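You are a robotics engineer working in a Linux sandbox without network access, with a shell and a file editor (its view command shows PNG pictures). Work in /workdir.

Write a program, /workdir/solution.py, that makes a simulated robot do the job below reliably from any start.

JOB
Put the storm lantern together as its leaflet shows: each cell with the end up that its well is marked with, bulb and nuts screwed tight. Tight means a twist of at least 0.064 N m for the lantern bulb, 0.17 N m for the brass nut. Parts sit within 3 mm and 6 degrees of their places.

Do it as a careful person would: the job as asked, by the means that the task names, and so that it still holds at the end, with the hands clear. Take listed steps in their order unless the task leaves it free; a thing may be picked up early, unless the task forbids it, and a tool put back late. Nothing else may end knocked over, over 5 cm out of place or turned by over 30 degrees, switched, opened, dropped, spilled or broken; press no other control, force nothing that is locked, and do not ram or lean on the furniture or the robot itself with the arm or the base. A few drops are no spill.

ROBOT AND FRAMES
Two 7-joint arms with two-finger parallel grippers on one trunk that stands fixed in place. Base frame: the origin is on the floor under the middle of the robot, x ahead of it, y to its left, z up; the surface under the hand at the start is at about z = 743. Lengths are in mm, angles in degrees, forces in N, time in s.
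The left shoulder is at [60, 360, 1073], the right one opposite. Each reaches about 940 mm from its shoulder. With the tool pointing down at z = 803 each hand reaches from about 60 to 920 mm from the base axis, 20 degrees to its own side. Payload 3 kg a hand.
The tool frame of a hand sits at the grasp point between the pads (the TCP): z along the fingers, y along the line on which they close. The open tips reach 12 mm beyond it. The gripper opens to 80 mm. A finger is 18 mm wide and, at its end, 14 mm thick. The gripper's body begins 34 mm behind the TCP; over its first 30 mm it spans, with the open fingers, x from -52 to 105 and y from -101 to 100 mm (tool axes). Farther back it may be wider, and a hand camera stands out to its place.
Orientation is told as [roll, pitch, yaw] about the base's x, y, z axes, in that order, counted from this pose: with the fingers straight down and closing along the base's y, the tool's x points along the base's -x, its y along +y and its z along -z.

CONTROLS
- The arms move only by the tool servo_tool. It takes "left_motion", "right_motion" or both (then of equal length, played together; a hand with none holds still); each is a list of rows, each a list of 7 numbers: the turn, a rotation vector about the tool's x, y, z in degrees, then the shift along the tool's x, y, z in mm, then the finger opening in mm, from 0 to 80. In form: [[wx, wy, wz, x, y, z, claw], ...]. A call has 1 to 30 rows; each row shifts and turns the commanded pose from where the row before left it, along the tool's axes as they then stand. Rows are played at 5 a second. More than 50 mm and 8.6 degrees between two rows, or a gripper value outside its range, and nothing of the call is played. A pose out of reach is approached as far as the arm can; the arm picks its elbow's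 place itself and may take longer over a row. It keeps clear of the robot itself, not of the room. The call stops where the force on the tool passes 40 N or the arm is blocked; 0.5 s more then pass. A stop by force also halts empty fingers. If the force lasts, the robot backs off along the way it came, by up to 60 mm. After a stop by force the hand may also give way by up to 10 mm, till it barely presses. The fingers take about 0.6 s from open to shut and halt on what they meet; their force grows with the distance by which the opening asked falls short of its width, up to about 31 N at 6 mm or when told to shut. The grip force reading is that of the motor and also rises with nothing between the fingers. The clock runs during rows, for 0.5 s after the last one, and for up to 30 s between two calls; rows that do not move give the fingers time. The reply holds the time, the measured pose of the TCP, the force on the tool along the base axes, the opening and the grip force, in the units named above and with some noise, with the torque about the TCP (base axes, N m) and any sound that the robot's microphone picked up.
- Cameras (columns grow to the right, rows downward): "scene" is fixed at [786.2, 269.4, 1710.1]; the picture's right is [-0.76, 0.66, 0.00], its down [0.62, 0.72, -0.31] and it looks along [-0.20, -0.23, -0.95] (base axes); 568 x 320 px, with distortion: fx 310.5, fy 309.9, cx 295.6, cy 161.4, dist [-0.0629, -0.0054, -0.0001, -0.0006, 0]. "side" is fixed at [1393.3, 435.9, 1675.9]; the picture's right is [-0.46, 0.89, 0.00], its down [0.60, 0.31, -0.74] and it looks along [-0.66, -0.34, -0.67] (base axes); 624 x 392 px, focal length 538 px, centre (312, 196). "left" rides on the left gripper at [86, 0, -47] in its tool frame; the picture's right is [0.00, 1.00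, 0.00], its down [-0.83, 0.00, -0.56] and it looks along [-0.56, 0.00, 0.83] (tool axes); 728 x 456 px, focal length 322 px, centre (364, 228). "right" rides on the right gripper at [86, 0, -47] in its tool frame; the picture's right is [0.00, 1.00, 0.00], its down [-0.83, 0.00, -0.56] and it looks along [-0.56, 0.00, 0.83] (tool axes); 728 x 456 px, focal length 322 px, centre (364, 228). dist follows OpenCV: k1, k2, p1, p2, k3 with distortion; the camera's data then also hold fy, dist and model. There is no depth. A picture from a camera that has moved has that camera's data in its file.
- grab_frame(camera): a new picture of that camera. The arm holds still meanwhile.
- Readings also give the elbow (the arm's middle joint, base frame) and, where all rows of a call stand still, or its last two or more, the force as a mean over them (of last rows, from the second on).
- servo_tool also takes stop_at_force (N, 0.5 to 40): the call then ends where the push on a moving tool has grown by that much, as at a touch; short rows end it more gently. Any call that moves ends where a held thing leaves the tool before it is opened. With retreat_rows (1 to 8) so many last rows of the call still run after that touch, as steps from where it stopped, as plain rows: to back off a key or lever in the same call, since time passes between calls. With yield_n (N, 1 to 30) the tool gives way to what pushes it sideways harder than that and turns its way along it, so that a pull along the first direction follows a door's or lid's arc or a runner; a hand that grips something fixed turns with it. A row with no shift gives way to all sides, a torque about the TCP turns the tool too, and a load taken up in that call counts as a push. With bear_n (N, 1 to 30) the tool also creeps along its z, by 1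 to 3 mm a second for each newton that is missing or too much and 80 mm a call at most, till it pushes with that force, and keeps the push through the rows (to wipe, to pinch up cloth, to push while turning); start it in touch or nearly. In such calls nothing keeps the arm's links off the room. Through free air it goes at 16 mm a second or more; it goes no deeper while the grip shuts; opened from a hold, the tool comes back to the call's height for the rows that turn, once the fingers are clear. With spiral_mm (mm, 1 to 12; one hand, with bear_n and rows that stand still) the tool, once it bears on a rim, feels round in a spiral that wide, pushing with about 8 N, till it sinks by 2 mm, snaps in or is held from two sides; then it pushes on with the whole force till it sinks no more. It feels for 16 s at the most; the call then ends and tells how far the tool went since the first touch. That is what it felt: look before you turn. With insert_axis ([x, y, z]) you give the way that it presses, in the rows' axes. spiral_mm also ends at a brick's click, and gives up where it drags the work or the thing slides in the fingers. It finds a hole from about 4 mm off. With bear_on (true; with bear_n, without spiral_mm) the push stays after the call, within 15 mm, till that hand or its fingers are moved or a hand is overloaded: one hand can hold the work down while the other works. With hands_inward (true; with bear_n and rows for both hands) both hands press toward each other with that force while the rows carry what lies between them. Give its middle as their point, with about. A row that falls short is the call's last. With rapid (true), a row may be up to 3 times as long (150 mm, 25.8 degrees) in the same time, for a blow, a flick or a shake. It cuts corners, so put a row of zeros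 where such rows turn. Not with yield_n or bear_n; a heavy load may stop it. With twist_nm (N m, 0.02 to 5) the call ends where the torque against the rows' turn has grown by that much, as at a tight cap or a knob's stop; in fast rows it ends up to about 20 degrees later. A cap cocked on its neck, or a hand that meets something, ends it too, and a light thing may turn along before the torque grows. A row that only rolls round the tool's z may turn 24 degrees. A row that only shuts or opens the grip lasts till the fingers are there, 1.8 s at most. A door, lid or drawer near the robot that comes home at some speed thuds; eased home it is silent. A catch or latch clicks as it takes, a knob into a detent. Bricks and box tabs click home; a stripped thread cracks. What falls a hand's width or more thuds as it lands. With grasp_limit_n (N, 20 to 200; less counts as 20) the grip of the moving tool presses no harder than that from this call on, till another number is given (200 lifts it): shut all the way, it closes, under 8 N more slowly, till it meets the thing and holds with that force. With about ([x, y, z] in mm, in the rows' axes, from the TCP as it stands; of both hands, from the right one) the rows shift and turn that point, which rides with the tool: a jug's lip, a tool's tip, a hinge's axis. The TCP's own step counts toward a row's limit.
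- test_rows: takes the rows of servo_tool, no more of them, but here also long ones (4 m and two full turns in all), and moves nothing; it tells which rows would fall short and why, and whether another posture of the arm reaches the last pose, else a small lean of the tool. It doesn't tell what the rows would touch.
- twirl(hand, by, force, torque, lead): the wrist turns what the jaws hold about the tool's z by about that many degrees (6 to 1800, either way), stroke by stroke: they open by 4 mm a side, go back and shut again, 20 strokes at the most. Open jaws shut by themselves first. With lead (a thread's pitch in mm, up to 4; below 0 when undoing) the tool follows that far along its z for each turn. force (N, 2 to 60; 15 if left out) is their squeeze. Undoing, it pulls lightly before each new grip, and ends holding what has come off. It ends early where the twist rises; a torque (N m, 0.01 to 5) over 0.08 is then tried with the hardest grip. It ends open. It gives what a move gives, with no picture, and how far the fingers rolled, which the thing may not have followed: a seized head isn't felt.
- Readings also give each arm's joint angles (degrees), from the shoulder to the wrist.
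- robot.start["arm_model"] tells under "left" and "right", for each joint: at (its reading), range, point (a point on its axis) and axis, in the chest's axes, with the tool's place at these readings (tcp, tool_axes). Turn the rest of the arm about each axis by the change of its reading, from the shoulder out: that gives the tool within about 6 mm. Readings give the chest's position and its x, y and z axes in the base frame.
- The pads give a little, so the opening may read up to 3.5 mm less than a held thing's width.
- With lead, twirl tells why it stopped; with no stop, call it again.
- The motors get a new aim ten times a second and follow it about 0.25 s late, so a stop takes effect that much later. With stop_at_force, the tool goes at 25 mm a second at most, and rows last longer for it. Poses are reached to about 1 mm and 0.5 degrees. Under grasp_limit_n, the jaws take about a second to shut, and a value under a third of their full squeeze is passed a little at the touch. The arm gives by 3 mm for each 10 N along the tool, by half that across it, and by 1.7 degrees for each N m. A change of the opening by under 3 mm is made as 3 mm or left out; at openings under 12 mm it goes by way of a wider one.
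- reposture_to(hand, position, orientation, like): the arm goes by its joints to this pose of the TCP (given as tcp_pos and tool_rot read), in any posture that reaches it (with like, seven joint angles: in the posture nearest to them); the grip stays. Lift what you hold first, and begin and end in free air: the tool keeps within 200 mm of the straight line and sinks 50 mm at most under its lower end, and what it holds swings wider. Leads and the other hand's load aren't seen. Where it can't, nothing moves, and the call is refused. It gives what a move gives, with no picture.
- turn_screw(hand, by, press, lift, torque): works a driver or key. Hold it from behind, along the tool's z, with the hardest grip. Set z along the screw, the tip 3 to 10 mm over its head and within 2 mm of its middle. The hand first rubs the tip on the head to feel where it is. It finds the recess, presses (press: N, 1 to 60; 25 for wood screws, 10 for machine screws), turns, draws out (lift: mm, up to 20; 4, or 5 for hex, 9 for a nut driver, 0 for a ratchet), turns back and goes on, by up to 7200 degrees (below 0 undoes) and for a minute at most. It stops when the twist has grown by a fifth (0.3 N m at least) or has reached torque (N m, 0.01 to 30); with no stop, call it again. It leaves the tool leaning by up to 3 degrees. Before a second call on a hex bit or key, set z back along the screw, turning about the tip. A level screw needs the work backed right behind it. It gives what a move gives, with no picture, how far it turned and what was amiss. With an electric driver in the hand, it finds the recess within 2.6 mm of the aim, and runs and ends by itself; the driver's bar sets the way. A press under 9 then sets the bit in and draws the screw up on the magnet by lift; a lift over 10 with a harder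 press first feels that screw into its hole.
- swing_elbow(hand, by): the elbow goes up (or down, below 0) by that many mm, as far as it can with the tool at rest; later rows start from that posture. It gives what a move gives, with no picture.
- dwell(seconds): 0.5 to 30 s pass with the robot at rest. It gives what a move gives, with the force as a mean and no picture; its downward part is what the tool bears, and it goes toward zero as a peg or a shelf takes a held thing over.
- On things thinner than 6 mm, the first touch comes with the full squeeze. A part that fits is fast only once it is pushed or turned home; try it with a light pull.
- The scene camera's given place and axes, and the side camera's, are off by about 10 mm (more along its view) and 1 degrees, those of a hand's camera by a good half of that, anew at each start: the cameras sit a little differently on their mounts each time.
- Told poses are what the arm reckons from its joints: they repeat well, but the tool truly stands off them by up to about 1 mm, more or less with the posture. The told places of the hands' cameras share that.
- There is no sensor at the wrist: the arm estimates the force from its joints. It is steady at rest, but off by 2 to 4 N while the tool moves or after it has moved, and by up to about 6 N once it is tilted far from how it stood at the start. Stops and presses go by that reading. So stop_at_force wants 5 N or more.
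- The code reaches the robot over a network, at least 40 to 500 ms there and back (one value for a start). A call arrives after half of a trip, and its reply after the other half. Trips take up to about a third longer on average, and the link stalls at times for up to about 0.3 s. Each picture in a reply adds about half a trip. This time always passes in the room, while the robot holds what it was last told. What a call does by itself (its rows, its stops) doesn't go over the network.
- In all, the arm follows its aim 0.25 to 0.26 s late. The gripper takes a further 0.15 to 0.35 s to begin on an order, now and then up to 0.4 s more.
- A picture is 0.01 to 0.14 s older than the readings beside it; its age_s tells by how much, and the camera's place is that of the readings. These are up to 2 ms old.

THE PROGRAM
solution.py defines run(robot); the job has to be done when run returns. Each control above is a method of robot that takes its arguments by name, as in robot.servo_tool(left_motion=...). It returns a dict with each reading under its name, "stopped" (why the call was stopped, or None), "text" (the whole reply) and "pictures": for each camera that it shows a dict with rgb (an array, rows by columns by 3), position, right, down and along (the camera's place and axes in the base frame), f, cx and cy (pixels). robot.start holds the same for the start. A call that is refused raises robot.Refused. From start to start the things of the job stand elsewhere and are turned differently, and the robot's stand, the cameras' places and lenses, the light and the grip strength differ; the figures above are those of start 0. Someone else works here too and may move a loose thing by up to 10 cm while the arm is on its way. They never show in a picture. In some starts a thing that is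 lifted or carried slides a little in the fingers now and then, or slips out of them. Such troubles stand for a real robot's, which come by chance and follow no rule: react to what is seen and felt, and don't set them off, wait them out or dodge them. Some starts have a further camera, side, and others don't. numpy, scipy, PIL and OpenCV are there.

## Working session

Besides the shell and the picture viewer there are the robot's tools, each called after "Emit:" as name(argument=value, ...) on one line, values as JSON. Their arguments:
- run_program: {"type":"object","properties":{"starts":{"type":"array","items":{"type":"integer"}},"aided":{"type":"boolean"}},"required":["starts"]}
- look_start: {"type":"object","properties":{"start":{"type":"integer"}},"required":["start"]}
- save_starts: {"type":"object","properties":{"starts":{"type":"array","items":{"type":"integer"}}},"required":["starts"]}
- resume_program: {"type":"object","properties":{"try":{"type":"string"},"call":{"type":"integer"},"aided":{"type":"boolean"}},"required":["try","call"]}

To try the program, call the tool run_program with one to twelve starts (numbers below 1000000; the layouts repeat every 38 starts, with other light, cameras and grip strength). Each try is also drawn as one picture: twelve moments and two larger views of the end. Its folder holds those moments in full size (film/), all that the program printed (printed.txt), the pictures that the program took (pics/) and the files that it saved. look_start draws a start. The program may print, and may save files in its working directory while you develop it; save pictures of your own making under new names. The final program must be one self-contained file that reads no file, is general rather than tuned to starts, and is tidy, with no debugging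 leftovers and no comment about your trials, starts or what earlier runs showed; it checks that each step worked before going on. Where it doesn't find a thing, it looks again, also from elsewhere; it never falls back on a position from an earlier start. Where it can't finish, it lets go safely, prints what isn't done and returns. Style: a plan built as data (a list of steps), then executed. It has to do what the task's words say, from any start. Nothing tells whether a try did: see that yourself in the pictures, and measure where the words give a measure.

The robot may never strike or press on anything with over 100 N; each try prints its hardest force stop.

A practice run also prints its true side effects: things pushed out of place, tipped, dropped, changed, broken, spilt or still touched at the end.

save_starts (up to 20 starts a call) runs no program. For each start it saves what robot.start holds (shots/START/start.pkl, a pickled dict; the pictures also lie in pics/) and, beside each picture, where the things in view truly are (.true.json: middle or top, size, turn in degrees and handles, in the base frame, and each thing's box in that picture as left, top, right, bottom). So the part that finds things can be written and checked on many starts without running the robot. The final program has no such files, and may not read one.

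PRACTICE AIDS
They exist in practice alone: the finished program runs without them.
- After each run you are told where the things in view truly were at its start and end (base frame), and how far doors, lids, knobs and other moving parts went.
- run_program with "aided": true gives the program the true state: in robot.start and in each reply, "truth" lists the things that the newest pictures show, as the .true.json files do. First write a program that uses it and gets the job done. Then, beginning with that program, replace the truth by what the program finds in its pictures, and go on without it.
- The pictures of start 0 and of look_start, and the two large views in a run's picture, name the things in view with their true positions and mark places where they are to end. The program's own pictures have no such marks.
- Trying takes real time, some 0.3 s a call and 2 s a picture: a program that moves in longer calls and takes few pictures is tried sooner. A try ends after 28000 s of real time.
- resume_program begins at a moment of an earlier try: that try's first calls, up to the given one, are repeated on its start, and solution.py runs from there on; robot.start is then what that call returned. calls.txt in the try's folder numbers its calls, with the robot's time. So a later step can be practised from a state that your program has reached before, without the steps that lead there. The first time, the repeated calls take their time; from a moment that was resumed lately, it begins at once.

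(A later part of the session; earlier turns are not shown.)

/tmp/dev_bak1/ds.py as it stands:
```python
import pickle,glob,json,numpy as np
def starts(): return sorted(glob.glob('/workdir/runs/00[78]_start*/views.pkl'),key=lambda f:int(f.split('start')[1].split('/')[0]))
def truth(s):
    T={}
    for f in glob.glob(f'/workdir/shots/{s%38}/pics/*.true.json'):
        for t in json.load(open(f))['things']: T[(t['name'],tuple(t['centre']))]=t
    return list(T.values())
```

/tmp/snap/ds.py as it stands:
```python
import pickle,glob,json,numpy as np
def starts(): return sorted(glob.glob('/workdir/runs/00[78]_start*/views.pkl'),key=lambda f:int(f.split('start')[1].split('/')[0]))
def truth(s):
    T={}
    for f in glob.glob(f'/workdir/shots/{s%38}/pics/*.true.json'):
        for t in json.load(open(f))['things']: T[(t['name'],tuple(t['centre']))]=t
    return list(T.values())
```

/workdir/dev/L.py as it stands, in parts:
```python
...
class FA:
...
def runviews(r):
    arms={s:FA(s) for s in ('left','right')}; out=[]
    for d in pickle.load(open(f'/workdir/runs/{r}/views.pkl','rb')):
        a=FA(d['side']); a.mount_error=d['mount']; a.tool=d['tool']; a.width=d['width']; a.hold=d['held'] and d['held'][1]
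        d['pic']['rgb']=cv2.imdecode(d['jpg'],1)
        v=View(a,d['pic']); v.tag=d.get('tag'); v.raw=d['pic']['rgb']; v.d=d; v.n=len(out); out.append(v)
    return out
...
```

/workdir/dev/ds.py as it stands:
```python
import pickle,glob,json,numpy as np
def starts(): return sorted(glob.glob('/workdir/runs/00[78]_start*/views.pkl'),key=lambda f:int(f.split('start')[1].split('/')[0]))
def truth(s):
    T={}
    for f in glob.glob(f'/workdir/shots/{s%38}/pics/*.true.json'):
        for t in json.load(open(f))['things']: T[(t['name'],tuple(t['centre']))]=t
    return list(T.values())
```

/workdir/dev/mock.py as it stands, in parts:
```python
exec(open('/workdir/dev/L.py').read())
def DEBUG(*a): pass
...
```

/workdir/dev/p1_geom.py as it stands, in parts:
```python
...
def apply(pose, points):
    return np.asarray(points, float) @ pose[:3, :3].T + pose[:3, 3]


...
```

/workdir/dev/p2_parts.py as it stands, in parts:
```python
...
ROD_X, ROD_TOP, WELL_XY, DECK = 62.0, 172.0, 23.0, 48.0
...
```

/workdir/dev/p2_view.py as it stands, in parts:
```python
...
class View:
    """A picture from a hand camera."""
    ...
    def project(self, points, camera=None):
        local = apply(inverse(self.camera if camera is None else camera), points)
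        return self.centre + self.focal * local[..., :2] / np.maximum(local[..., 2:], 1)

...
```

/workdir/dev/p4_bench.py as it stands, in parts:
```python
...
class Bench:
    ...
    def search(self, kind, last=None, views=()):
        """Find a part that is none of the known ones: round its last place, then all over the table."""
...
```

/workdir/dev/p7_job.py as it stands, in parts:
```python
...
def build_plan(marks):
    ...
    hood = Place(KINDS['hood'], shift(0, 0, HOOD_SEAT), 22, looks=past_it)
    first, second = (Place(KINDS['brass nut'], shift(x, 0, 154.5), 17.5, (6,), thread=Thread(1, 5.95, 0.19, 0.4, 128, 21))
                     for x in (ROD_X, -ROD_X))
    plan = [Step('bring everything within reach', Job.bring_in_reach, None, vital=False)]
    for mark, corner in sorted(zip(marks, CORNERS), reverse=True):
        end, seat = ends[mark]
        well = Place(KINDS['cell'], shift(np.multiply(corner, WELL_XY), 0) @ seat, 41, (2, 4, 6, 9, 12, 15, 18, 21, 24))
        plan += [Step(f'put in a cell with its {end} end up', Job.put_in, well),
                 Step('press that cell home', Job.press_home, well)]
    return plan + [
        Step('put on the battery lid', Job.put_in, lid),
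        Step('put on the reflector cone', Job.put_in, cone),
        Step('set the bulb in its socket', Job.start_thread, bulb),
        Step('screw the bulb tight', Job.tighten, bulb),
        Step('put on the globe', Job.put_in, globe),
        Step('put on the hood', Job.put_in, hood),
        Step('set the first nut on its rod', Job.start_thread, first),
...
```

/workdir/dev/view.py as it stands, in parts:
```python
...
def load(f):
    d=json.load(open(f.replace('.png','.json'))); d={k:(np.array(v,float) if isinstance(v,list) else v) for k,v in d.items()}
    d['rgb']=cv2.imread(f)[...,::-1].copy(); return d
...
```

Emit:
run_program(starts=[49,51,52,53,55,56,57,58,59,92,141,67])

```text
start 49: the program ran to its end; ended at 1467 s after 842 calls; force stops 0; side effects: none; picture: runs/044_start49/film.png
truly, at the start (base frame, mm): lantern base middle [568.0, -211.0, 829.0], turned 162.0 degrees; lantern cell middle [802.0, 17.0, 774.0], turned 112.0 degrees; lantern cell middle [700.0, 53.0, 774.0], turned 145.0 degrees; lantern cell middle [867.0, -109.0, 774.0], turned 141.0 degrees; lantern cell middle [677.0, -52.0, 774.0], turned -19.0 degrees; battery lid middle [750.0, -236.0, 765.0], turned -126.0 degrees; reflector cone middle [426.0, -48.0, 751.0], turned 69.0 degrees; lantern globe middle [332.0, 28.0, 781.0], turned -165.0 degrees; lantern hood middle [389.0, -182.0, 770.0], turned 180.0 degrees; lantern bulb middle [438.0, 28.0, 758.0], turned -80.0 degrees; brass nut middle [561.0, -27.0, 751.0], turned 89.0 degrees; brass nut middle [543.0, -83.0, 751.0], turned 140.0 degrees; storm lantern leaflet middle [539.0, -476.0, 873.0], turned 174.0 degrees
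truly, at the end (base frame, mm): lantern base middle [569.0, -212.0, 829.0], turned 160.0 degrees; lantern cell middle [556.0, -183.0, 780.0], turned -158.0 degrees; lantern cell middle [599.0, -198.0, 780.0], turned -94.0 degrees; lantern cell middle [582.0, -242.0, 780.0], turned -91.0 degrees; lantern cell middle [539.0, -225.0, 780.0], turned -99.0 degrees; battery lid middle [569.0, -212.0, 813.0], turned 160.0 degrees; reflector cone middle [570.0, -212.0, 825.0], turned -39.0 degrees; lantern globe middle [570.0, -212.0, 855.0], turned 155.0 degrees; lantern hood middle [569.0, -213.0, 914.0], turned -21.0 degrees; lantern bulb middle [570.0, -212.0, 850.0], turned -130.0 degrees; brass nut middle [511.0, -190.0, 906.0], turned -157.0 degrees; brass nut middle [627.0, -234.0, 906.0], turned 153.0 degrees; storm lantern leaflet middle [539.0, -476.0, 873.0], turned 174.0 degrees
truly, parts that move: spinner crank turns from 0 (shut) to 360 (open) degrees: 0 at the start, 0 to 0 on the way, 0 at the end
The lantern is put together.
real 3369 cpu 155

start 51: the program ran to its end; ended at 1777 s after 853 calls; force stops 0; side effects: none; picture: runs/044_start51/film.png
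truly, at the start (base frame, mm): lantern base middle [578.0, -145.0, 829.0], turned 150.0 degrees; lantern cell middle [806.0, 97.0, 774.0], turned 149.0 degrees; lantern cell middle [623.0, 29.0, 774.0], turned 37.0 degrees; lantern cell middle [833.0, -213.0, 774.0], turned -131.0 degrees; lantern cell middle [790.0, -15.0, 774.0], turned 97.0 degrees; battery lid middle [788.0, -110.0, 765.0], turned -175.0 degrees; reflector cone middle [696.0, 27.0, 751.0], turned 127.0 degrees; lantern globe middle [395.0, 17.0, 781.0], turned 174.0 degrees; lantern hood middle [345.0, -121.0, 770.0], turned -119.0 degrees; lantern bulb middle [520.0, -24.0, 758.0], turned -162.0 degrees; brass nut middle [542.0, 68.0, 751.0], turned 103.0 degrees; brass nut middle [405.0, 91.0, 751.0], turned -147.0 degrees; storm lantern leaflet middle [575.0, -421.0, 873.0], turned -173.0 degrees; spinner crank middle [750.0, -614.0, 1028.0], turned to 0.0 degrees (shut 0.0, open 360.0)
truly, at the end (base frame, mm): lantern base middle [577.0, -145.0, 829.0], turned 149.0 degrees; lantern cell middle [585.0, -177.0, 780.0], turned -8.0 degrees; lantern cell middle [546.0, -153.0, 780.0], turned 23.0 degrees; lantern cell middle [609.0, -137.0, 780.0], turned 85.0 degrees; lantern cell middle [569.0, -113.0, 780.0], turned -137.0 degrees; battery lid middle [577.0, -145.0, 813.0], turned 150.0 degrees; reflector cone middle [578.0, -145.0, 825.0], turned 31.0 degrees; lantern globe middle [578.0, -145.0, 855.0], turned -22.0 degrees; lantern hood middle [577.0, -145.0, 914.0], turned -31.0 degrees; lantern bulb middle [577.0, -145.0, 850.0], turned 7.0 degrees; brass nut middle [524.0, -113.0, 906.0], turned 86.0 degrees; brass nut middle [630.0, -176.0, 906.0], turned -123.0 degrees
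truly, parts that move: spinner crank turns from 0 (shut) to 360 (open) degrees: 0 at the start, 0 to 0 on the way, 0 at the end
The lantern is put together.
real 3802 cpu 130

start 52: the program ran to its end; ended at 1478 s after 797 calls; force stops 0; side effects: none; picture: runs/044_start52/film.png
truly, at the start (base frame, mm): lantern base middle [581.0, -74.0, 829.0], turned -112.0 degrees; lantern cell middle [836.0, 110.0, 774.0], turned -180.0 degrees; lantern cell middle [613.0, 88.0, 774.0], turned -147.0 degrees; lantern cell middle [853.0, 44.0, 774.0], turned -80.0 degrees; lantern cell middle [740.0, 26.0, 774.0], turned 89.0 degrees; battery lid middle [759.0, -103.0, 765.0], turned -12.0 degrees; reflector cone middle [718.0, 90.0, 751.0], turned -46.0 degrees; lantern globe middle [346.0, 103.0, 781.0], turned -179.0 degrees; lantern hood middle [403.0, -123.0, 770.0], turned -112.0 degrees; lantern bulb middle [442.0, 33.0, 758.0], turned -124.0 degrees; brass nut middle [345.0, 8.0, 751.0], turned 38.0 degrees; brass nut middle [555.0, 73.0, 751.0], turned 49.0 degrees; storm lantern leaflet middle [618.0, -382.0, 873.0], turned 180.0 degrees; spinner crank middle [750.0, -564.0, 1028.0], turned to 0.0 degrees (shut 0.0, open 360.0)
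truly, at the end (base frame, mm): lantern base middle [581.0, -76.0, 829.0], turned -113.0 degrees; lantern cell middle [612.0, -63.0, 780.0], turned 88.0 degrees; lantern cell middle [569.0, -45.0, 780.0], turned 61.0 degrees; lantern cell middle [550.0, -88.0, 780.0], turned 63.0 degrees; lantern cell middle [594.0, -106.0, 780.0], turned 106.0 degrees; battery lid middle [581.0, -76.0, 813.0], turned -112.0 degrees; reflector cone middle [581.0, -76.0, 825.0], turned -74.0 degrees; lantern globe middle [581.0, -76.0, 855.0], turned -166.0 degrees; lantern hood middle [581.0, -76.0, 914.0], turned -113.0 degrees; lantern bulb middle [581.0, -76.0, 850.0], turned -70.0 degrees; brass nut middle [605.0, -18.0, 906.0], turned -35.0 degrees; brass nut middle [557.0, -133.0, 906.0], turned 163.0 degrees
truly, parts that move: spinner crank turns from 0 (shut) to 360 (open) degrees: 0 at the start, 0 to 0 on the way, 0 at the end
The lantern is put together.
real 3337 cpu 101

start 53: the program ran to its end; ended at 1667 s after 781 calls; force stops 0; side effects: none; picture: runs/044_start53/film.png
truly, at the start (base frame, mm): lantern base middle [577.0, -18.0, 829.0], turned -112.0 degrees; lantern cell middle [777.0, 202.0, 774.0], turned -177.0 degrees; lantern cell middle [690.0, 71.0, 774.0], turned 128.0 degrees; lantern cell middle [828.0, 62.0, 774.0], turned -10.0 degrees; lantern cell middle [787.0, 144.0, 774.0], turned 91.0 degrees; battery lid middle [742.0, -23.0, 765.0], turned 180.0 degrees; reflector cone middle [622.0, 147.0, 751.0], turned -111.0 degrees; lantern globe middle [424.0, -82.0, 781.0], turned 140.0 degrees; lantern hood middle [367.0, 61.0, 770.0], turned 149.0 degrees; lantern bulb middle [245.0, 17.0, 758.0], turned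 -91.0 degrees; brass nut middle [568.0, 212.0, 751.0], turned 155.0 degrees; brass nut middle [445.0, 182.0, 751.0], turned 97.0 degrees; storm lantern leaflet middle [574.0, -290.0, 873.0], turned 175.0 degrees; spinner crank middle [700.0, -514.0, 1028.0], turned to 0.0 degrees (shut 0.0, open 360.0); salad oil bottle middle [880.0, -520.0, 999.0], turned 80.0 degrees; largest tier middle [915.0, -73.0, 756.0], turned 180.0 degrees
truly, at the end (base frame, mm): lantern base middle [578.0, -20.0, 829.0], turned -114.0 degrees; lantern cell middle [590.0, -50.0, 780.0], turned 140.0 degrees; lantern cell middle [567.0, 11.0, 780.0], turned -36.0 degrees; lantern cell middle [548.0, -31.0, 780.0], turned -9.0 degrees; lantern cell middle [609.0, -8.0, 780.0], turned 70.0 degrees; battery lid middle [579.0, -20.0, 813.0], turned -114.0 degrees; reflector cone middle [579.0, -20.0, 825.0], turned -90.0 degrees; lantern globe middle [579.0, -20.0, 855.0], turned -164.0 degrees; lantern hood middle [579.0, -19.0, 914.0], turned 65.0 degrees; lantern bulb middle [579.0, -20.0, 850.0], turned -60.0 degrees; brass nut middle [604.0, 37.0, 906.0], turned -12.0 degrees; brass nut middle [553.0, -76.0, 906.0], turned 84.0 degrees; spinner crank middle [700.0, -514.0, 1028.0], turned to 0.0 degrees (shut 0.0, open 360.0)
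truly, parts that move: spinner crank turns from 0 (shut) to 360 (open) degrees: 0 at the start, 0 to 0 on the way, 0 at the end
The lantern is put together.
real 3614 cpu 97

start 55: the program ran to its end; ended at 1640 s after 907 calls; force stops 0; side effects: none; picture: runs/044_start55/film.png
truly, at the start (base frame, mm): lantern base middle [585.0, -164.0, 829.0], turned -22.0 degrees; lantern cell middle [816.0, 41.0, 774.0], turned 171.0 degrees; lantern cell middle [740.0, 155.0, 774.0], turned 116.0 degrees; lantern cell middle [823.0, -26.0, 774.0], turned -150.0 degrees; lantern cell middle [644.0, -1.0, 774.0], turned 14.0 degrees; battery lid middle [765.0, -163.0, 765.0], turned 173.0 degrees; reflector cone middle [712.0, 87.0, 751.0], turned 112.0 degrees; lantern globe middle [341.0, 77.0, 781.0], turned 155.0 degrees; lantern hood middle [393.0, -69.0, 770.0], turned -137.0 degrees; lantern bulb middle [503.0, 62.0, 758.0], turned 31.0 degrees; brass nut middle [523.0, 142.0, 751.0], turned 173.0 degrees; brass nut middle [571.0, 9.0, 751.0], turned -143.0 degrees; storm lantern leaflet middle [561.0, -361.0, 873.0], turned 177.0 degrees; spinner crank middle [750.0, -564.0, 1028.0], turned to 0.0 degrees (shut 0.0, open 360.0)
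truly, at the end (base frame, mm): lantern base middle [586.0, -165.0, 829.0], turned -23.0 degrees; lantern cell middle [574.0, -134.0, 780.0], turned -135.0 degrees; lantern cell middle [616.0, -154.0, 780.0], turned -126.0 degrees; lantern cell middle [597.0, -195.0, 780.0], turned -132.0 degrees; lantern cell middle [556.0, -177.0, 780.0], turned -99.0 degrees; battery lid middle [586.0, -165.0, 813.0], turned 157.0 degrees; reflector cone middle [585.0, -165.0, 825.0], turned 15.0 degrees; lantern globe middle [586.0, -166.0, 855.0], turned 146.0 degrees; lantern hood middle [585.0, -165.0, 914.0], turned 157.0 degrees; lantern bulb middle [586.0, -165.0, 850.0], turned -150.0 degrees; brass nut middle [643.0, -190.0, 906.0], turned -69.0 degrees; brass nut middle [529.0, -141.0, 906.0], turned 175.0 degrees
truly, parts that move: spinner crank turns from 0 (shut) to 360 (open) degrees: 0 at the start, 0 to 0 on the way, 0 at the end
The lantern is put together.
real 3445 cpu 117

start 56: the program ran to its end; ended at 1564 s after 777 calls; force stops 0; side effects: none; picture: runs/044_start56/film.png
truly, at the start (base frame, mm): lantern base middle [515.0, -31.0, 829.0], turned 101.0 degrees; lantern cell middle [751.0, 53.0, 774.0], turned -58.0 degrees; lantern cell middle [628.0, 250.0, 774.0], turned -166.0 degrees; lantern cell middle [833.0, 77.0, 774.0], turned 112.0 degrees; lantern cell middle [650.0, 119.0, 774.0], turned -51.0 degrees; battery lid middle [709.0, -59.0, 765.0], turned -17.0 degrees; reflector cone middle [514.0, 136.0, 751.0], turned -83.0 degrees; lantern globe middle [260.0, 197.0, 781.0], turned 86.0 degrees; lantern hood middle [338.0, 87.0, 770.0], turned 176.0 degrees; lantern bulb middle [333.0, -20.0,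 758.0], turned -141.0 degrees; brass nut middle [550.0, 215.0, 751.0], turned -20.0 degrees; brass nut middle [387.0, 177.0, 751.0], turned 100.0 degrees; spinner crank middle [650.0, -464.0, 1028.0], turned to 0.0 degrees (shut 0.0, open 360.0); storm lantern leaflet middle [426.0, -287.0, 873.0], turned 177.0 degrees; salad oil bottle middle [830.0, -470.0, 999.0], turned 80.0 degrees; lid middle [830.0, -470.0, 1093.0], turned 80.0 degrees
truly, at the end (base frame, mm): lantern base middle [515.0, -31.0, 829.0], turned 102.0 degrees; lantern cell middle [534.0, -4.0, 780.0], turned -105.0 degrees; lantern cell middle [489.0, -14.0, 780.0], turned 61.0 degrees; lantern cell middle [497.0, -59.0, 780.0], turned -50.0 degrees; lantern cell middle [543.0, -49.0, 780.0], turned -4.0 degrees; battery lid middle [516.0, -31.0, 813.0], turned 103.0 degrees; reflector cone middle [515.0, -31.0, 825.0], turned 15.0 degrees; lantern globe middle [516.0, -31.0, 855.0], turned 63.0 degrees; lantern hood middle [516.0, -31.0, 914.0], turned 102.0 degrees; lantern bulb middle [516.0, -31.0, 850.0], turned -24.0 degrees; brass nut middle [502.0, 29.0, 906.0], turned -57.0 degrees; brass nut middle [529.0, -92.0, 906.0], turned -164.0 degrees; spinner crank middle [650.0, -464.0, 1028.0], turned to 0.0 degrees (shut 0.0, open 360.0); spinner lid middle [650.0, -630.0, 1073.0], turned -90.0 degrees; storm lantern leaflet middle [426.0, -287.0, 873.0], turned 177.0 degrees; spinner basket middle [650.0, -630.0, 967.0], turned to 0.0 degrees (shut 0.0, open 360.0)
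truly, parts that move: spinner crank turns from 0 (shut) to 360 (open) degrees: 0 at the start, 0 to 0 on the way, 0 at the end; spinner basket turns from 0 (shut) to 360 (open) degrees: 0 at the start, 0 to 0 on the way, 0 at the end
The lantern is put together.
real 3547 cpu 104

start 57: the program ran to its end; ended at 1379 s after 789 calls; force stops 0; side effects: none; picture: runs/044_start57/film.png
truly, at the start (base frame, mm): lantern base middle [590.0, -167.0, 829.0], turned 93.0 degrees; lantern cell middle [810.0, 58.0, 774.0], turned -173.0 degrees; lantern cell middle [685.0, 71.0, 774.0], turned 87.0 degrees; lantern cell middle [844.0, -18.0, 774.0], turned 32.0 degrees; lantern cell middle [709.0, -212.0, 774.0], turned 149.0 degrees; battery lid middle [792.0, -123.0, 765.0], turned 180.0 degrees; reflector cone middle [734.0, -2.0, 751.0], turned 57.0 degrees; lantern globe middle [501.0, 20.0, 781.0], turned 120.0 degrees; lantern hood middle [348.0, -79.0, 770.0], turned 147.0 degrees; lantern bulb middle [601.0, 10.0, 758.0], turned 22.0 degrees; brass nut middle [438.0, 109.0, 751.0], turned -116.0 degrees; brass nut middle [336.0, 49.0, 751.0], turned 115.0 degrees; storm lantern leaflet middle [656.0, -434.0, 873.0], turned -178.0 degrees; spinner crank middle [750.0, -614.0, 1028.0], turned to 0.0 degrees (shut 0.0, open 360.0); largest tier middle [965.0, -173.0, 756.0], turned 180.0 degrees
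truly, at the end (base frame, mm): lantern base middle [589.0, -170.0, 829.0], turned 89.0 degrees; lantern cell middle [613.0, -147.0, 780.0], turned 57.0 degrees; lantern cell middle [566.0, -146.0, 780.0], turned -15.0 degrees; lantern cell middle [565.0, -192.0, 780.0], turned -29.0 degrees; lantern cell middle [611.0, -193.0, 780.0], turned 168.0 degrees; battery lid middle [589.0, -170.0, 813.0], turned -91.0 degrees; reflector cone middle [589.0, -170.0, 825.0], turned 10.0 degrees; lantern globe middle [589.0, -170.0, 855.0], turned 165.0 degrees; lantern hood middle [589.0, -170.0, 914.0], turned -92.0 degrees; lantern bulb middle [589.0, -170.0, 850.0], turned -37.0 degrees; brass nut middle [588.0, -232.0, 906.0], turned -124.0 degrees; brass nut middle [591.0, -108.0, 906.0], turned 72.0 degrees
truly, parts that move: spinner crank turns from 0 (shut) to 360 (open) degrees: 0 at the start, 0 to 0 on the way, 0 at the end
The lantern is put together.
real 3403 cpu 101

start 58: the program ran to its end; ended at 1571 s after 809 calls; force stops 0; side effects: none; picture: runs/044_start58/film.png
truly, at the start (base frame, mm): lantern base middle [620.0, -68.0, 829.0], turned -24.0 degrees; lantern cell middle [840.0, 262.0, 774.0], turned 77.0 degrees; lantern cell middle [662.0, 211.0, 774.0], turned -171.0 degrees; lantern cell middle [746.0, 169.0, 774.0], turned 173.0 degrees; lantern cell middle [606.0, 122.0, 774.0], turned 13.0 degrees; battery lid middle [802.0, 77.0, 765.0], turned 3.0 degrees; reflector cone middle [763.0, 243.0, 751.0], turned 86.0 degrees; lantern globe middle [407.0, 209.0, 781.0], turned 28.0 degrees; lantern hood middle [437.0, -47.0, 770.0], turned -76.0 degrees; lantern bulb middle [477.0, 121.0, 758.0], turned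 -59.0 degrees; brass nut middle [606.0, 263.0, 751.0], turned -100.0 degrees; brass nut middle [555.0, 61.0, 751.0], turned 163.0 degrees; storm lantern leaflet middle [626.0, -282.0, 873.0], turned 179.0 degrees; spinner crank middle [800.0, -464.0, 1028.0], turned to 0.0 degrees (shut 0.0, open 360.0); salad spinner middle [800.0, -623.0, 980.0], turned 90.0 degrees; spinner basket middle [800.0, -630.0, 967.0], turned to 0.0 degrees (shut 0.0, open 360.0)
truly, at the end (base frame, mm): lantern base middle [619.0, -68.0, 829.0], turned -25.0 degrees; lantern cell middle [629.0, -98.0, 780.0], turned 83.0 degrees; lantern cell middle [649.0, -56.0, 780.0], turned -25.0 degrees; lantern cell middle [608.0, -38.0, 780.0], turned 77.0 degrees; lantern cell middle [589.0, -79.0, 780.0], turned 44.0 degrees; battery lid middle [619.0, -68.0, 813.0], turned 156.0 degrees; reflector cone middle [619.0, -68.0, 825.0], turned -26.0 degrees; lantern globe middle [619.0, -67.0, 855.0], turned 23.0 degrees; lantern hood middle [619.0, -67.0, 914.0], turned -25.0 degrees; lantern bulb middle [619.0, -68.0, 850.0], turned 29.0 degrees; brass nut middle [563.0, -42.0, 906.0], turned 180.0 degrees; brass nut middle [675.0, -94.0, 906.0], turned -1.0 degrees
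truly, parts that move: spinner crank turns from 0 (shut) to 360 (open) degrees: 0 at the start, 0 to 0 on the way, 0 at the end; spinner basket turns from 0 (shut) to 360 (open) degrees: 0 at the start, 0 to 0 on the way, 0 at the end
The lantern is put together.
real 3694 cpu 96

start 59: the program ran to its end; ended at 1560 s after 821 calls; force stops 0; side effects: none; picture: runs/044_start59/film.png
truly, at the start (base frame, mm): lantern base middle [617.0, -53.0, 829.0], turned 46.0 degrees; lantern cell middle [778.0, 58.0, 774.0], turned 164.0 degrees; lantern cell middle [430.0, 20.0, 774.0], turned 125.0 degrees; lantern cell middle [764.0, -6.0, 774.0], turned 147.0 degrees; lantern cell middle [799.0, -99.0, 774.0], turned -9.0 degrees; battery lid middle [792.0, -196.0, 765.0], turned 176.0 degrees; reflector cone middle [624.0, 88.0, 751.0], turned 33.0 degrees; lantern globe middle [352.0, 23.0, 781.0], turned 173.0 degrees; lantern hood middle [369.0, -145.0, 770.0], turned 77.0 degrees; lantern bulb middle [388.0, 104.0, 758.0], turned 59.0 degrees; brass nut middle [485.0, 20.0, 751.0], turned -179.0 degrees; brass nut middle [473.0, -216.0, 751.0], turned 166.0 degrees; storm lantern leaflet middle [660.0, -409.0, 873.0], turned 177.0 degrees
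truly, at the end (base frame, mm): lantern base middle [616.0, -56.0, 829.0], turned 42.0 degrees; lantern cell middle [614.0, -89.0, 780.0], turned 125.0 degrees; lantern cell middle [619.0, -24.0, 780.0], turned -69.0 degrees; lantern cell middle [584.0, -54.0, 780.0], turned 110.0 degrees; lantern cell middle [649.0, -58.0, 780.0], turned 26.0 degrees; battery lid middle [616.0, -57.0, 813.0], turned 42.0 degrees; reflector cone middle [616.0, -57.0, 825.0], turned -106.0 degrees; lantern globe middle [616.0, -56.0, 855.0], turned -10.0 degrees; lantern hood middle [616.0, -57.0, 914.0], turned -139.0 degrees; lantern bulb middle [616.0, -57.0, 850.0], turned 78.0 degrees; brass nut middle [663.0, -15.0, 906.0], turned -110.0 degrees; brass nut middle [570.0, -98.0, 906.0], turned -76.0 degrees
truly, parts that move: spinner crank turns from 0 (shut) to 360 (open) degrees: 0 at the start, 0 to 0 on the way, 0 at the end
The lantern is put together.
real 3561 cpu 113

start 92: the program ran to its end; ended at 1760 s after 874 calls; force stops 0; side effects: none; picture: runs/044_start92/film.png
truly, at the start (base frame, mm): lantern base middle [604.0, -49.0, 829.0], turned 117.0 degrees; lantern cell middle [754.0, 96.0, 774.0], turned 112.0 degrees; lantern cell middle [649.0, 223.0, 773.0], turned -84.0 degrees; lantern cell middle [790.0, 8.0, 774.0], turned -132.0 degrees; lantern cell middle [671.0, 78.0, 774.0], turned 104.0 degrees; battery lid middle [770.0, -112.0, 765.0], turned -94.0 degrees; reflector cone middle [817.0, 182.0, 751.0], turned 71.0 degrees; lantern globe middle [367.0, 121.0, 781.0], turned -177.0 degrees; lantern hood middle [411.0, -81.0, 770.0], turned -80.0 degrees; lantern bulb middle [470.0, 113.0, 758.0], turned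 -159.0 degrees; brass nut middle [570.0, 105.0, 751.0], turned -157.0 degrees; brass nut middle [453.0, 38.0, 751.0], turned 63.0 degrees; storm lantern leaflet middle [603.0, -338.0, 873.0], turned 177.0 degrees; spinner crank middle [750.0, -514.0, 1028.0], turned to 0.0 degrees (shut 0.0, open 360.0); salad oil bottle middle [930.0, -520.0, 999.0], turned 80.0 degrees
truly, at the end (base frame, mm): lantern base middle [603.0, -49.0, 829.0], turned 115.0 degrees; lantern cell middle [635.0, -60.0, 780.0], turned 48.0 degrees; lantern cell middle [615.0, -18.0, 780.0], turned 38.0 degrees; lantern cell middle [592.0, -79.0, 780.0], turned 108.0 degrees; lantern cell middle [573.0, -38.0, 780.0], turned 29.0 degrees; battery lid middle [604.0, -49.0, 813.0], turned -64.0 degrees; reflector cone middle [604.0, -49.0, 825.0], turned 9.0 degrees; lantern globe middle [603.0, -49.0, 855.0], turned 173.0 degrees; lantern hood middle [603.0, -49.0, 914.0], turned -65.0 degrees; lantern bulb middle [604.0, -49.0, 850.0], turned 2.0 degrees; brass nut middle [630.0, -105.0, 906.0], turned 85.0 degrees; brass nut middle [577.0, 7.0, 906.0], turned 11.0 degrees; spinner crank middle [750.0, -514.0, 1028.0], turned to 0.0 degrees (shut 0.0, open 360.0)
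truly, parts that move: spinner crank turns from 0 (shut) to 360 (open) degrees: 0 at the start, 0 to 0 on the way, 0 at the end; spinner basket turns from 0 (shut) to 360 (open) degrees: 0 at the start, 0 to 0 on the way, 0 at the end
Trouble as I put in a cell with its minus end up: the left arm stopped in row 5 (left hand): the held thing left the tool; the commanded pose is now the measured one.
Trouble as I put in a cell with its minus end up: the left arm stopped in row 5 (left hand): the held thing left the tool; the commanded pose is now the measured one.
The lantern is put together.
real 3756 cpu 190

start 141: the program ran to its end; ended at 1324 s after 773 calls; force stops 0; side effects: none; picture: runs/044_start141/film.png
truly, at the start (base frame, mm): lantern base middle [502.0, -105.0, 829.0], turned 20.0 degrees; lantern cell middle [817.0, 195.0, 774.0], turned -139.0 degrees; lantern cell middle [782.0, 103.0, 774.0], turned 138.0 degrees; lantern cell middle [859.0, 26.0, 774.0], turned 68.0 degrees; lantern cell middle [680.0, 92.0, 774.0], turned -157.0 degrees; battery lid middle [734.0, -24.0, 765.0], turned 89.0 degrees; reflector cone middle [313.0, 61.0, 751.0], turned 179.0 degrees; lantern globe middle [269.0, 203.0, 781.0], turned 36.0 degrees; lantern hood middle [316.0, -86.0, 770.0], turned 136.0 degrees; lantern bulb middle [414.0, 147.0, 758.0], turned -156.0 degrees; brass nut middle [417.0, 222.0, 748.0], turned 23.0 degrees; brass nut middle [494.0, 59.0, 751.0], turned 40.0 degrees; storm lantern leaflet middle [504.0, -350.0, 873.0], turned -174.0 degrees; spinner crank middle [700.0, -514.0, 1028.0], turned to 0.0 degrees (shut 0.0, open 360.0); large tier middle [907.0, 147.0, 756.0], turned 180.0 degrees
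truly, at the end (base frame, mm): lantern base middle [502.0, -107.0, 829.0], turned 18.0 degrees; lantern cell middle [531.0, -122.0, 780.0], turned -76.0 degrees; lantern cell middle [487.0, -135.0, 780.0], turned 150.0 degrees; lantern cell middle [473.0, -91.0, 780.0], turned -30.0 degrees; lantern cell middle [517.0, -78.0, 780.0], turned 22.0 degrees; battery lid middle [502.0, -106.0, 813.0], turned 18.0 degrees; reflector cone middle [502.0, -106.0, 825.0], turned -87.0 degrees; lantern globe middle [502.0, -106.0, 855.0], turned 49.0 degrees; lantern hood middle [502.0, -106.0, 914.0], turned -162.0 degrees; lantern bulb middle [502.0, -106.0, 850.0], turned -108.0 degrees; brass nut middle [443.0, -126.0, 906.0], turned -6.0 degrees; brass nut middle [561.0, -87.0, 906.0], turned 43.0 degrees; spinner crank middle [700.0, -514.0, 1028.0], turned to 0.0 degrees (shut 0.0, open 360.0); storm lantern leaflet middle [504.0, -350.0, 873.0], turned -174.0 degrees
truly, parts that move: spinner crank turns from 0 (shut) to 360 (open) degrees: 0 at the start, 0 to 0 on the way, 0 at the end
The lantern is put together.
real 3096 cpu 123

start 67: the program ran to its end; ended at 1585 s after 825 calls; force stops 0; side effects: none; picture: runs/044_start67/film.png
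truly, at the start (base frame, mm): lantern base middle [488.0, -169.0, 829.0], turned 56.0 degrees; lantern cell middle [805.0, 57.0, 774.0], turned -75.0 degrees; lantern cell middle [405.0, 85.0, 774.0], turned 95.0 degrees; lantern cell middle [882.0, -22.0, 774.0], turned -170.0 degrees; lantern cell middle [730.0, 56.0, 774.0], turned -154.0 degrees; battery lid middle [654.0, -89.0, 765.0], turned -93.0 degrees; reflector cone middle [673.0, 137.0, 751.0], turned -21.0 degrees; lantern globe middle [301.0, 57.0, 781.0], turned -57.0 degrees; lantern hood middle [330.0, -100.0, 770.0], turned -101.0 degrees; lantern bulb middle [516.0, 0.0, 758.0], turned -161.0 degrees; brass nut middle [430.0, 21.0, 751.0], turned 57.0 degrees; brass nut middle [631.0, 28.0, 751.0], turned -120.0 degrees; storm lantern leaflet middle [609.0, -410.0, 873.0], turned 179.0 degrees; spinner crank middle [700.0, -564.0, 1028.0], turned to 0.0 degrees (shut 0.0, open 360.0); large tier middle [907.0, 97.0, 756.0], turned 180.0 degrees
truly, at the end (base frame, mm): lantern base middle [487.0, -169.0, 829.0], turned 55.0 degrees; lantern cell middle [454.0, -175.0, 780.0], turned -114.0 degrees; lantern cell middle [481.0, -137.0, 780.0], turned -86.0 degrees; lantern cell middle [493.0, -201.0, 780.0], turned -35.0 degrees; lantern cell middle [520.0, -164.0, 780.0], turned -135.0 degrees; battery lid middle [487.0, -170.0, 813.0], turned -124.0 degrees; reflector cone middle [486.0, -170.0, 825.0], turned 114.0 degrees; lantern globe middle [487.0, -170.0, 855.0], turned -55.0 degrees; lantern hood middle [487.0, -169.0, 914.0], turned -125.0 degrees; lantern bulb middle [487.0, -170.0, 850.0], turned -70.0 degrees; brass nut middle [522.0, -118.0, 906.0], turned 85.0 degrees;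 brass nut middle [452.0, -220.0, 906.0], turned 112.0 degrees; spinner crank middle [700.0, -564.0, 1028.0], turned to 0.0 degrees (shut 0.0, open 360.0)
truly, parts that move: spinner crank turns from 0 (shut) to 360 (open) degrees: 0 at the start, 0 to 0 on the way, 0 at the end
The lantern is put together.
real 3571 cpu 154
```

```bash
cat > /tmp/pol.py <<'E'
exec(open('/workdir/dev/L.py').read())
import glob,re
ims=[]
for d in sorted(glob.glob('/workdir/runs/%s_start*'%sys.argv[1])):
    D=pickle.load(open(d+'/views.pkl','rb'))
    n=[i for i,v in enumerate(D) if v['tag']=='press that cell home'][-1]; v=D[n]
    a=FA(v['side']); a.mount_error=v['mount']; a.tool=v['tool']; a.width=v['width']; v['pic']['rgb']=cv2.imdecode(v['jpg'],1); w=View(a,v['pic'])
    base=v['parts'][0][1]
    xs,ys=np.meshgrid(np.linspace(-58,58,350),np.linspace(58,-58,350))
    px=w.project(apply(base,np.c_[xs.ravel(),ys.ravel(),np.full(xs.size,DECK)])).reshape(350,350,2).astype(np.float32)
    im=cv2.remap(v['pic']['rgb'],px,None,cv2.INTER_CUBIC)[...,::-1]; im=(255*(im/255.)**.7).astype(np.uint8).copy()
    marks=re.findall(r'survey (\[[-1, ]+\])',open(d+'/log.txt').read())[-1]
    cv2.putText(im,d.split('start')[1]+' '+marks.replace(' ',''),(5,15),0,.5,(255,255,0),1); ims.append(im)
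cv2.imwrite('/tmp/a.png',np.vstack([np.hstack(ims[i:i+4]) for i in range(0,12,4)]))
E
python3 /tmp/pol.py 044; cd /workdir/runs; python3 - <<'E'
import glob,re
for d in sorted(glob.glob('044_start*')):
    out=[];last=None;title=None
    for l in list(open(d+'/log.txt'))+['0 #0 STEP end k']:
        if ' STEP ' in l:
            if title and ('tight' in title or 'again' in title): out.append(last)
            title=l
        m=re.search(r'stroke (\d+) (-?\d+)(\*?) lvl ([\d.]+) slack (-?[\d.]+) end (-?[\d.]+) turns ([\d.]+)',l)
        if m: last='%s%s/%s %s'%(m[2],m[3],m[6],m[7])
    print(d[4:],out)
E
```

```text
start141 ['4*/0.03 2.93', '13*/0.05 6.63', '0*/-0.22 6.04', '1*/0.06 6.72']
start49 ['3*/0.08 2.93', '-0*/-0.02 6.19', '6*/0.20 6.15', '-0*/-0.12 6.19']
start51 ['4*/0.08 2.94', '0*/-0.06 6.30', '0*/-0.18 5.96', '-0*/0.03 6.95']
start52 ['3*/0.06 2.94', '15*/0.09 6.64', '63*/0.08 6.78', '14*/0.08 7.55']
start53 ['2*/-0.10 2.90', '1*/0.06 6.19', '6*/0.23 6.62', '1*/-0.07 6.21']
start55 ['4*/0.07 2.94', '12*/-0.10 6.07', '3*/0.32 6.37', '2*/-0.02 6.08']
start56 ['4*/0.13 2.92', '46*/0.09 6.73', '0*/-0.10 6.02', '48*/0.07 7.51']
start57 ['2*/0.35 2.95', '53*/0.16 6.97', '11*/0.33 6.85', '27*/0.25 8.14']
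start58 ['2*/0.12 2.91', '1*/0.05 6.60', '1*/0.03 6.60', '0*/-0.06 7.25']
start59 ['2*/-0.02 2.90', '16*/0.16 6.64', '2*/0.08 6.61', '20*/0.18 7.35']
start67 ['4*/0.17 2.93', '55*/0.02 6.75', '6*/0.23 6.61', '1*/0.09 7.40']
start92 ['3*/0.15 2.93', '0*/0.11 6.60', '2*/0.14 6.39', '1*/0.10 7.25']
```

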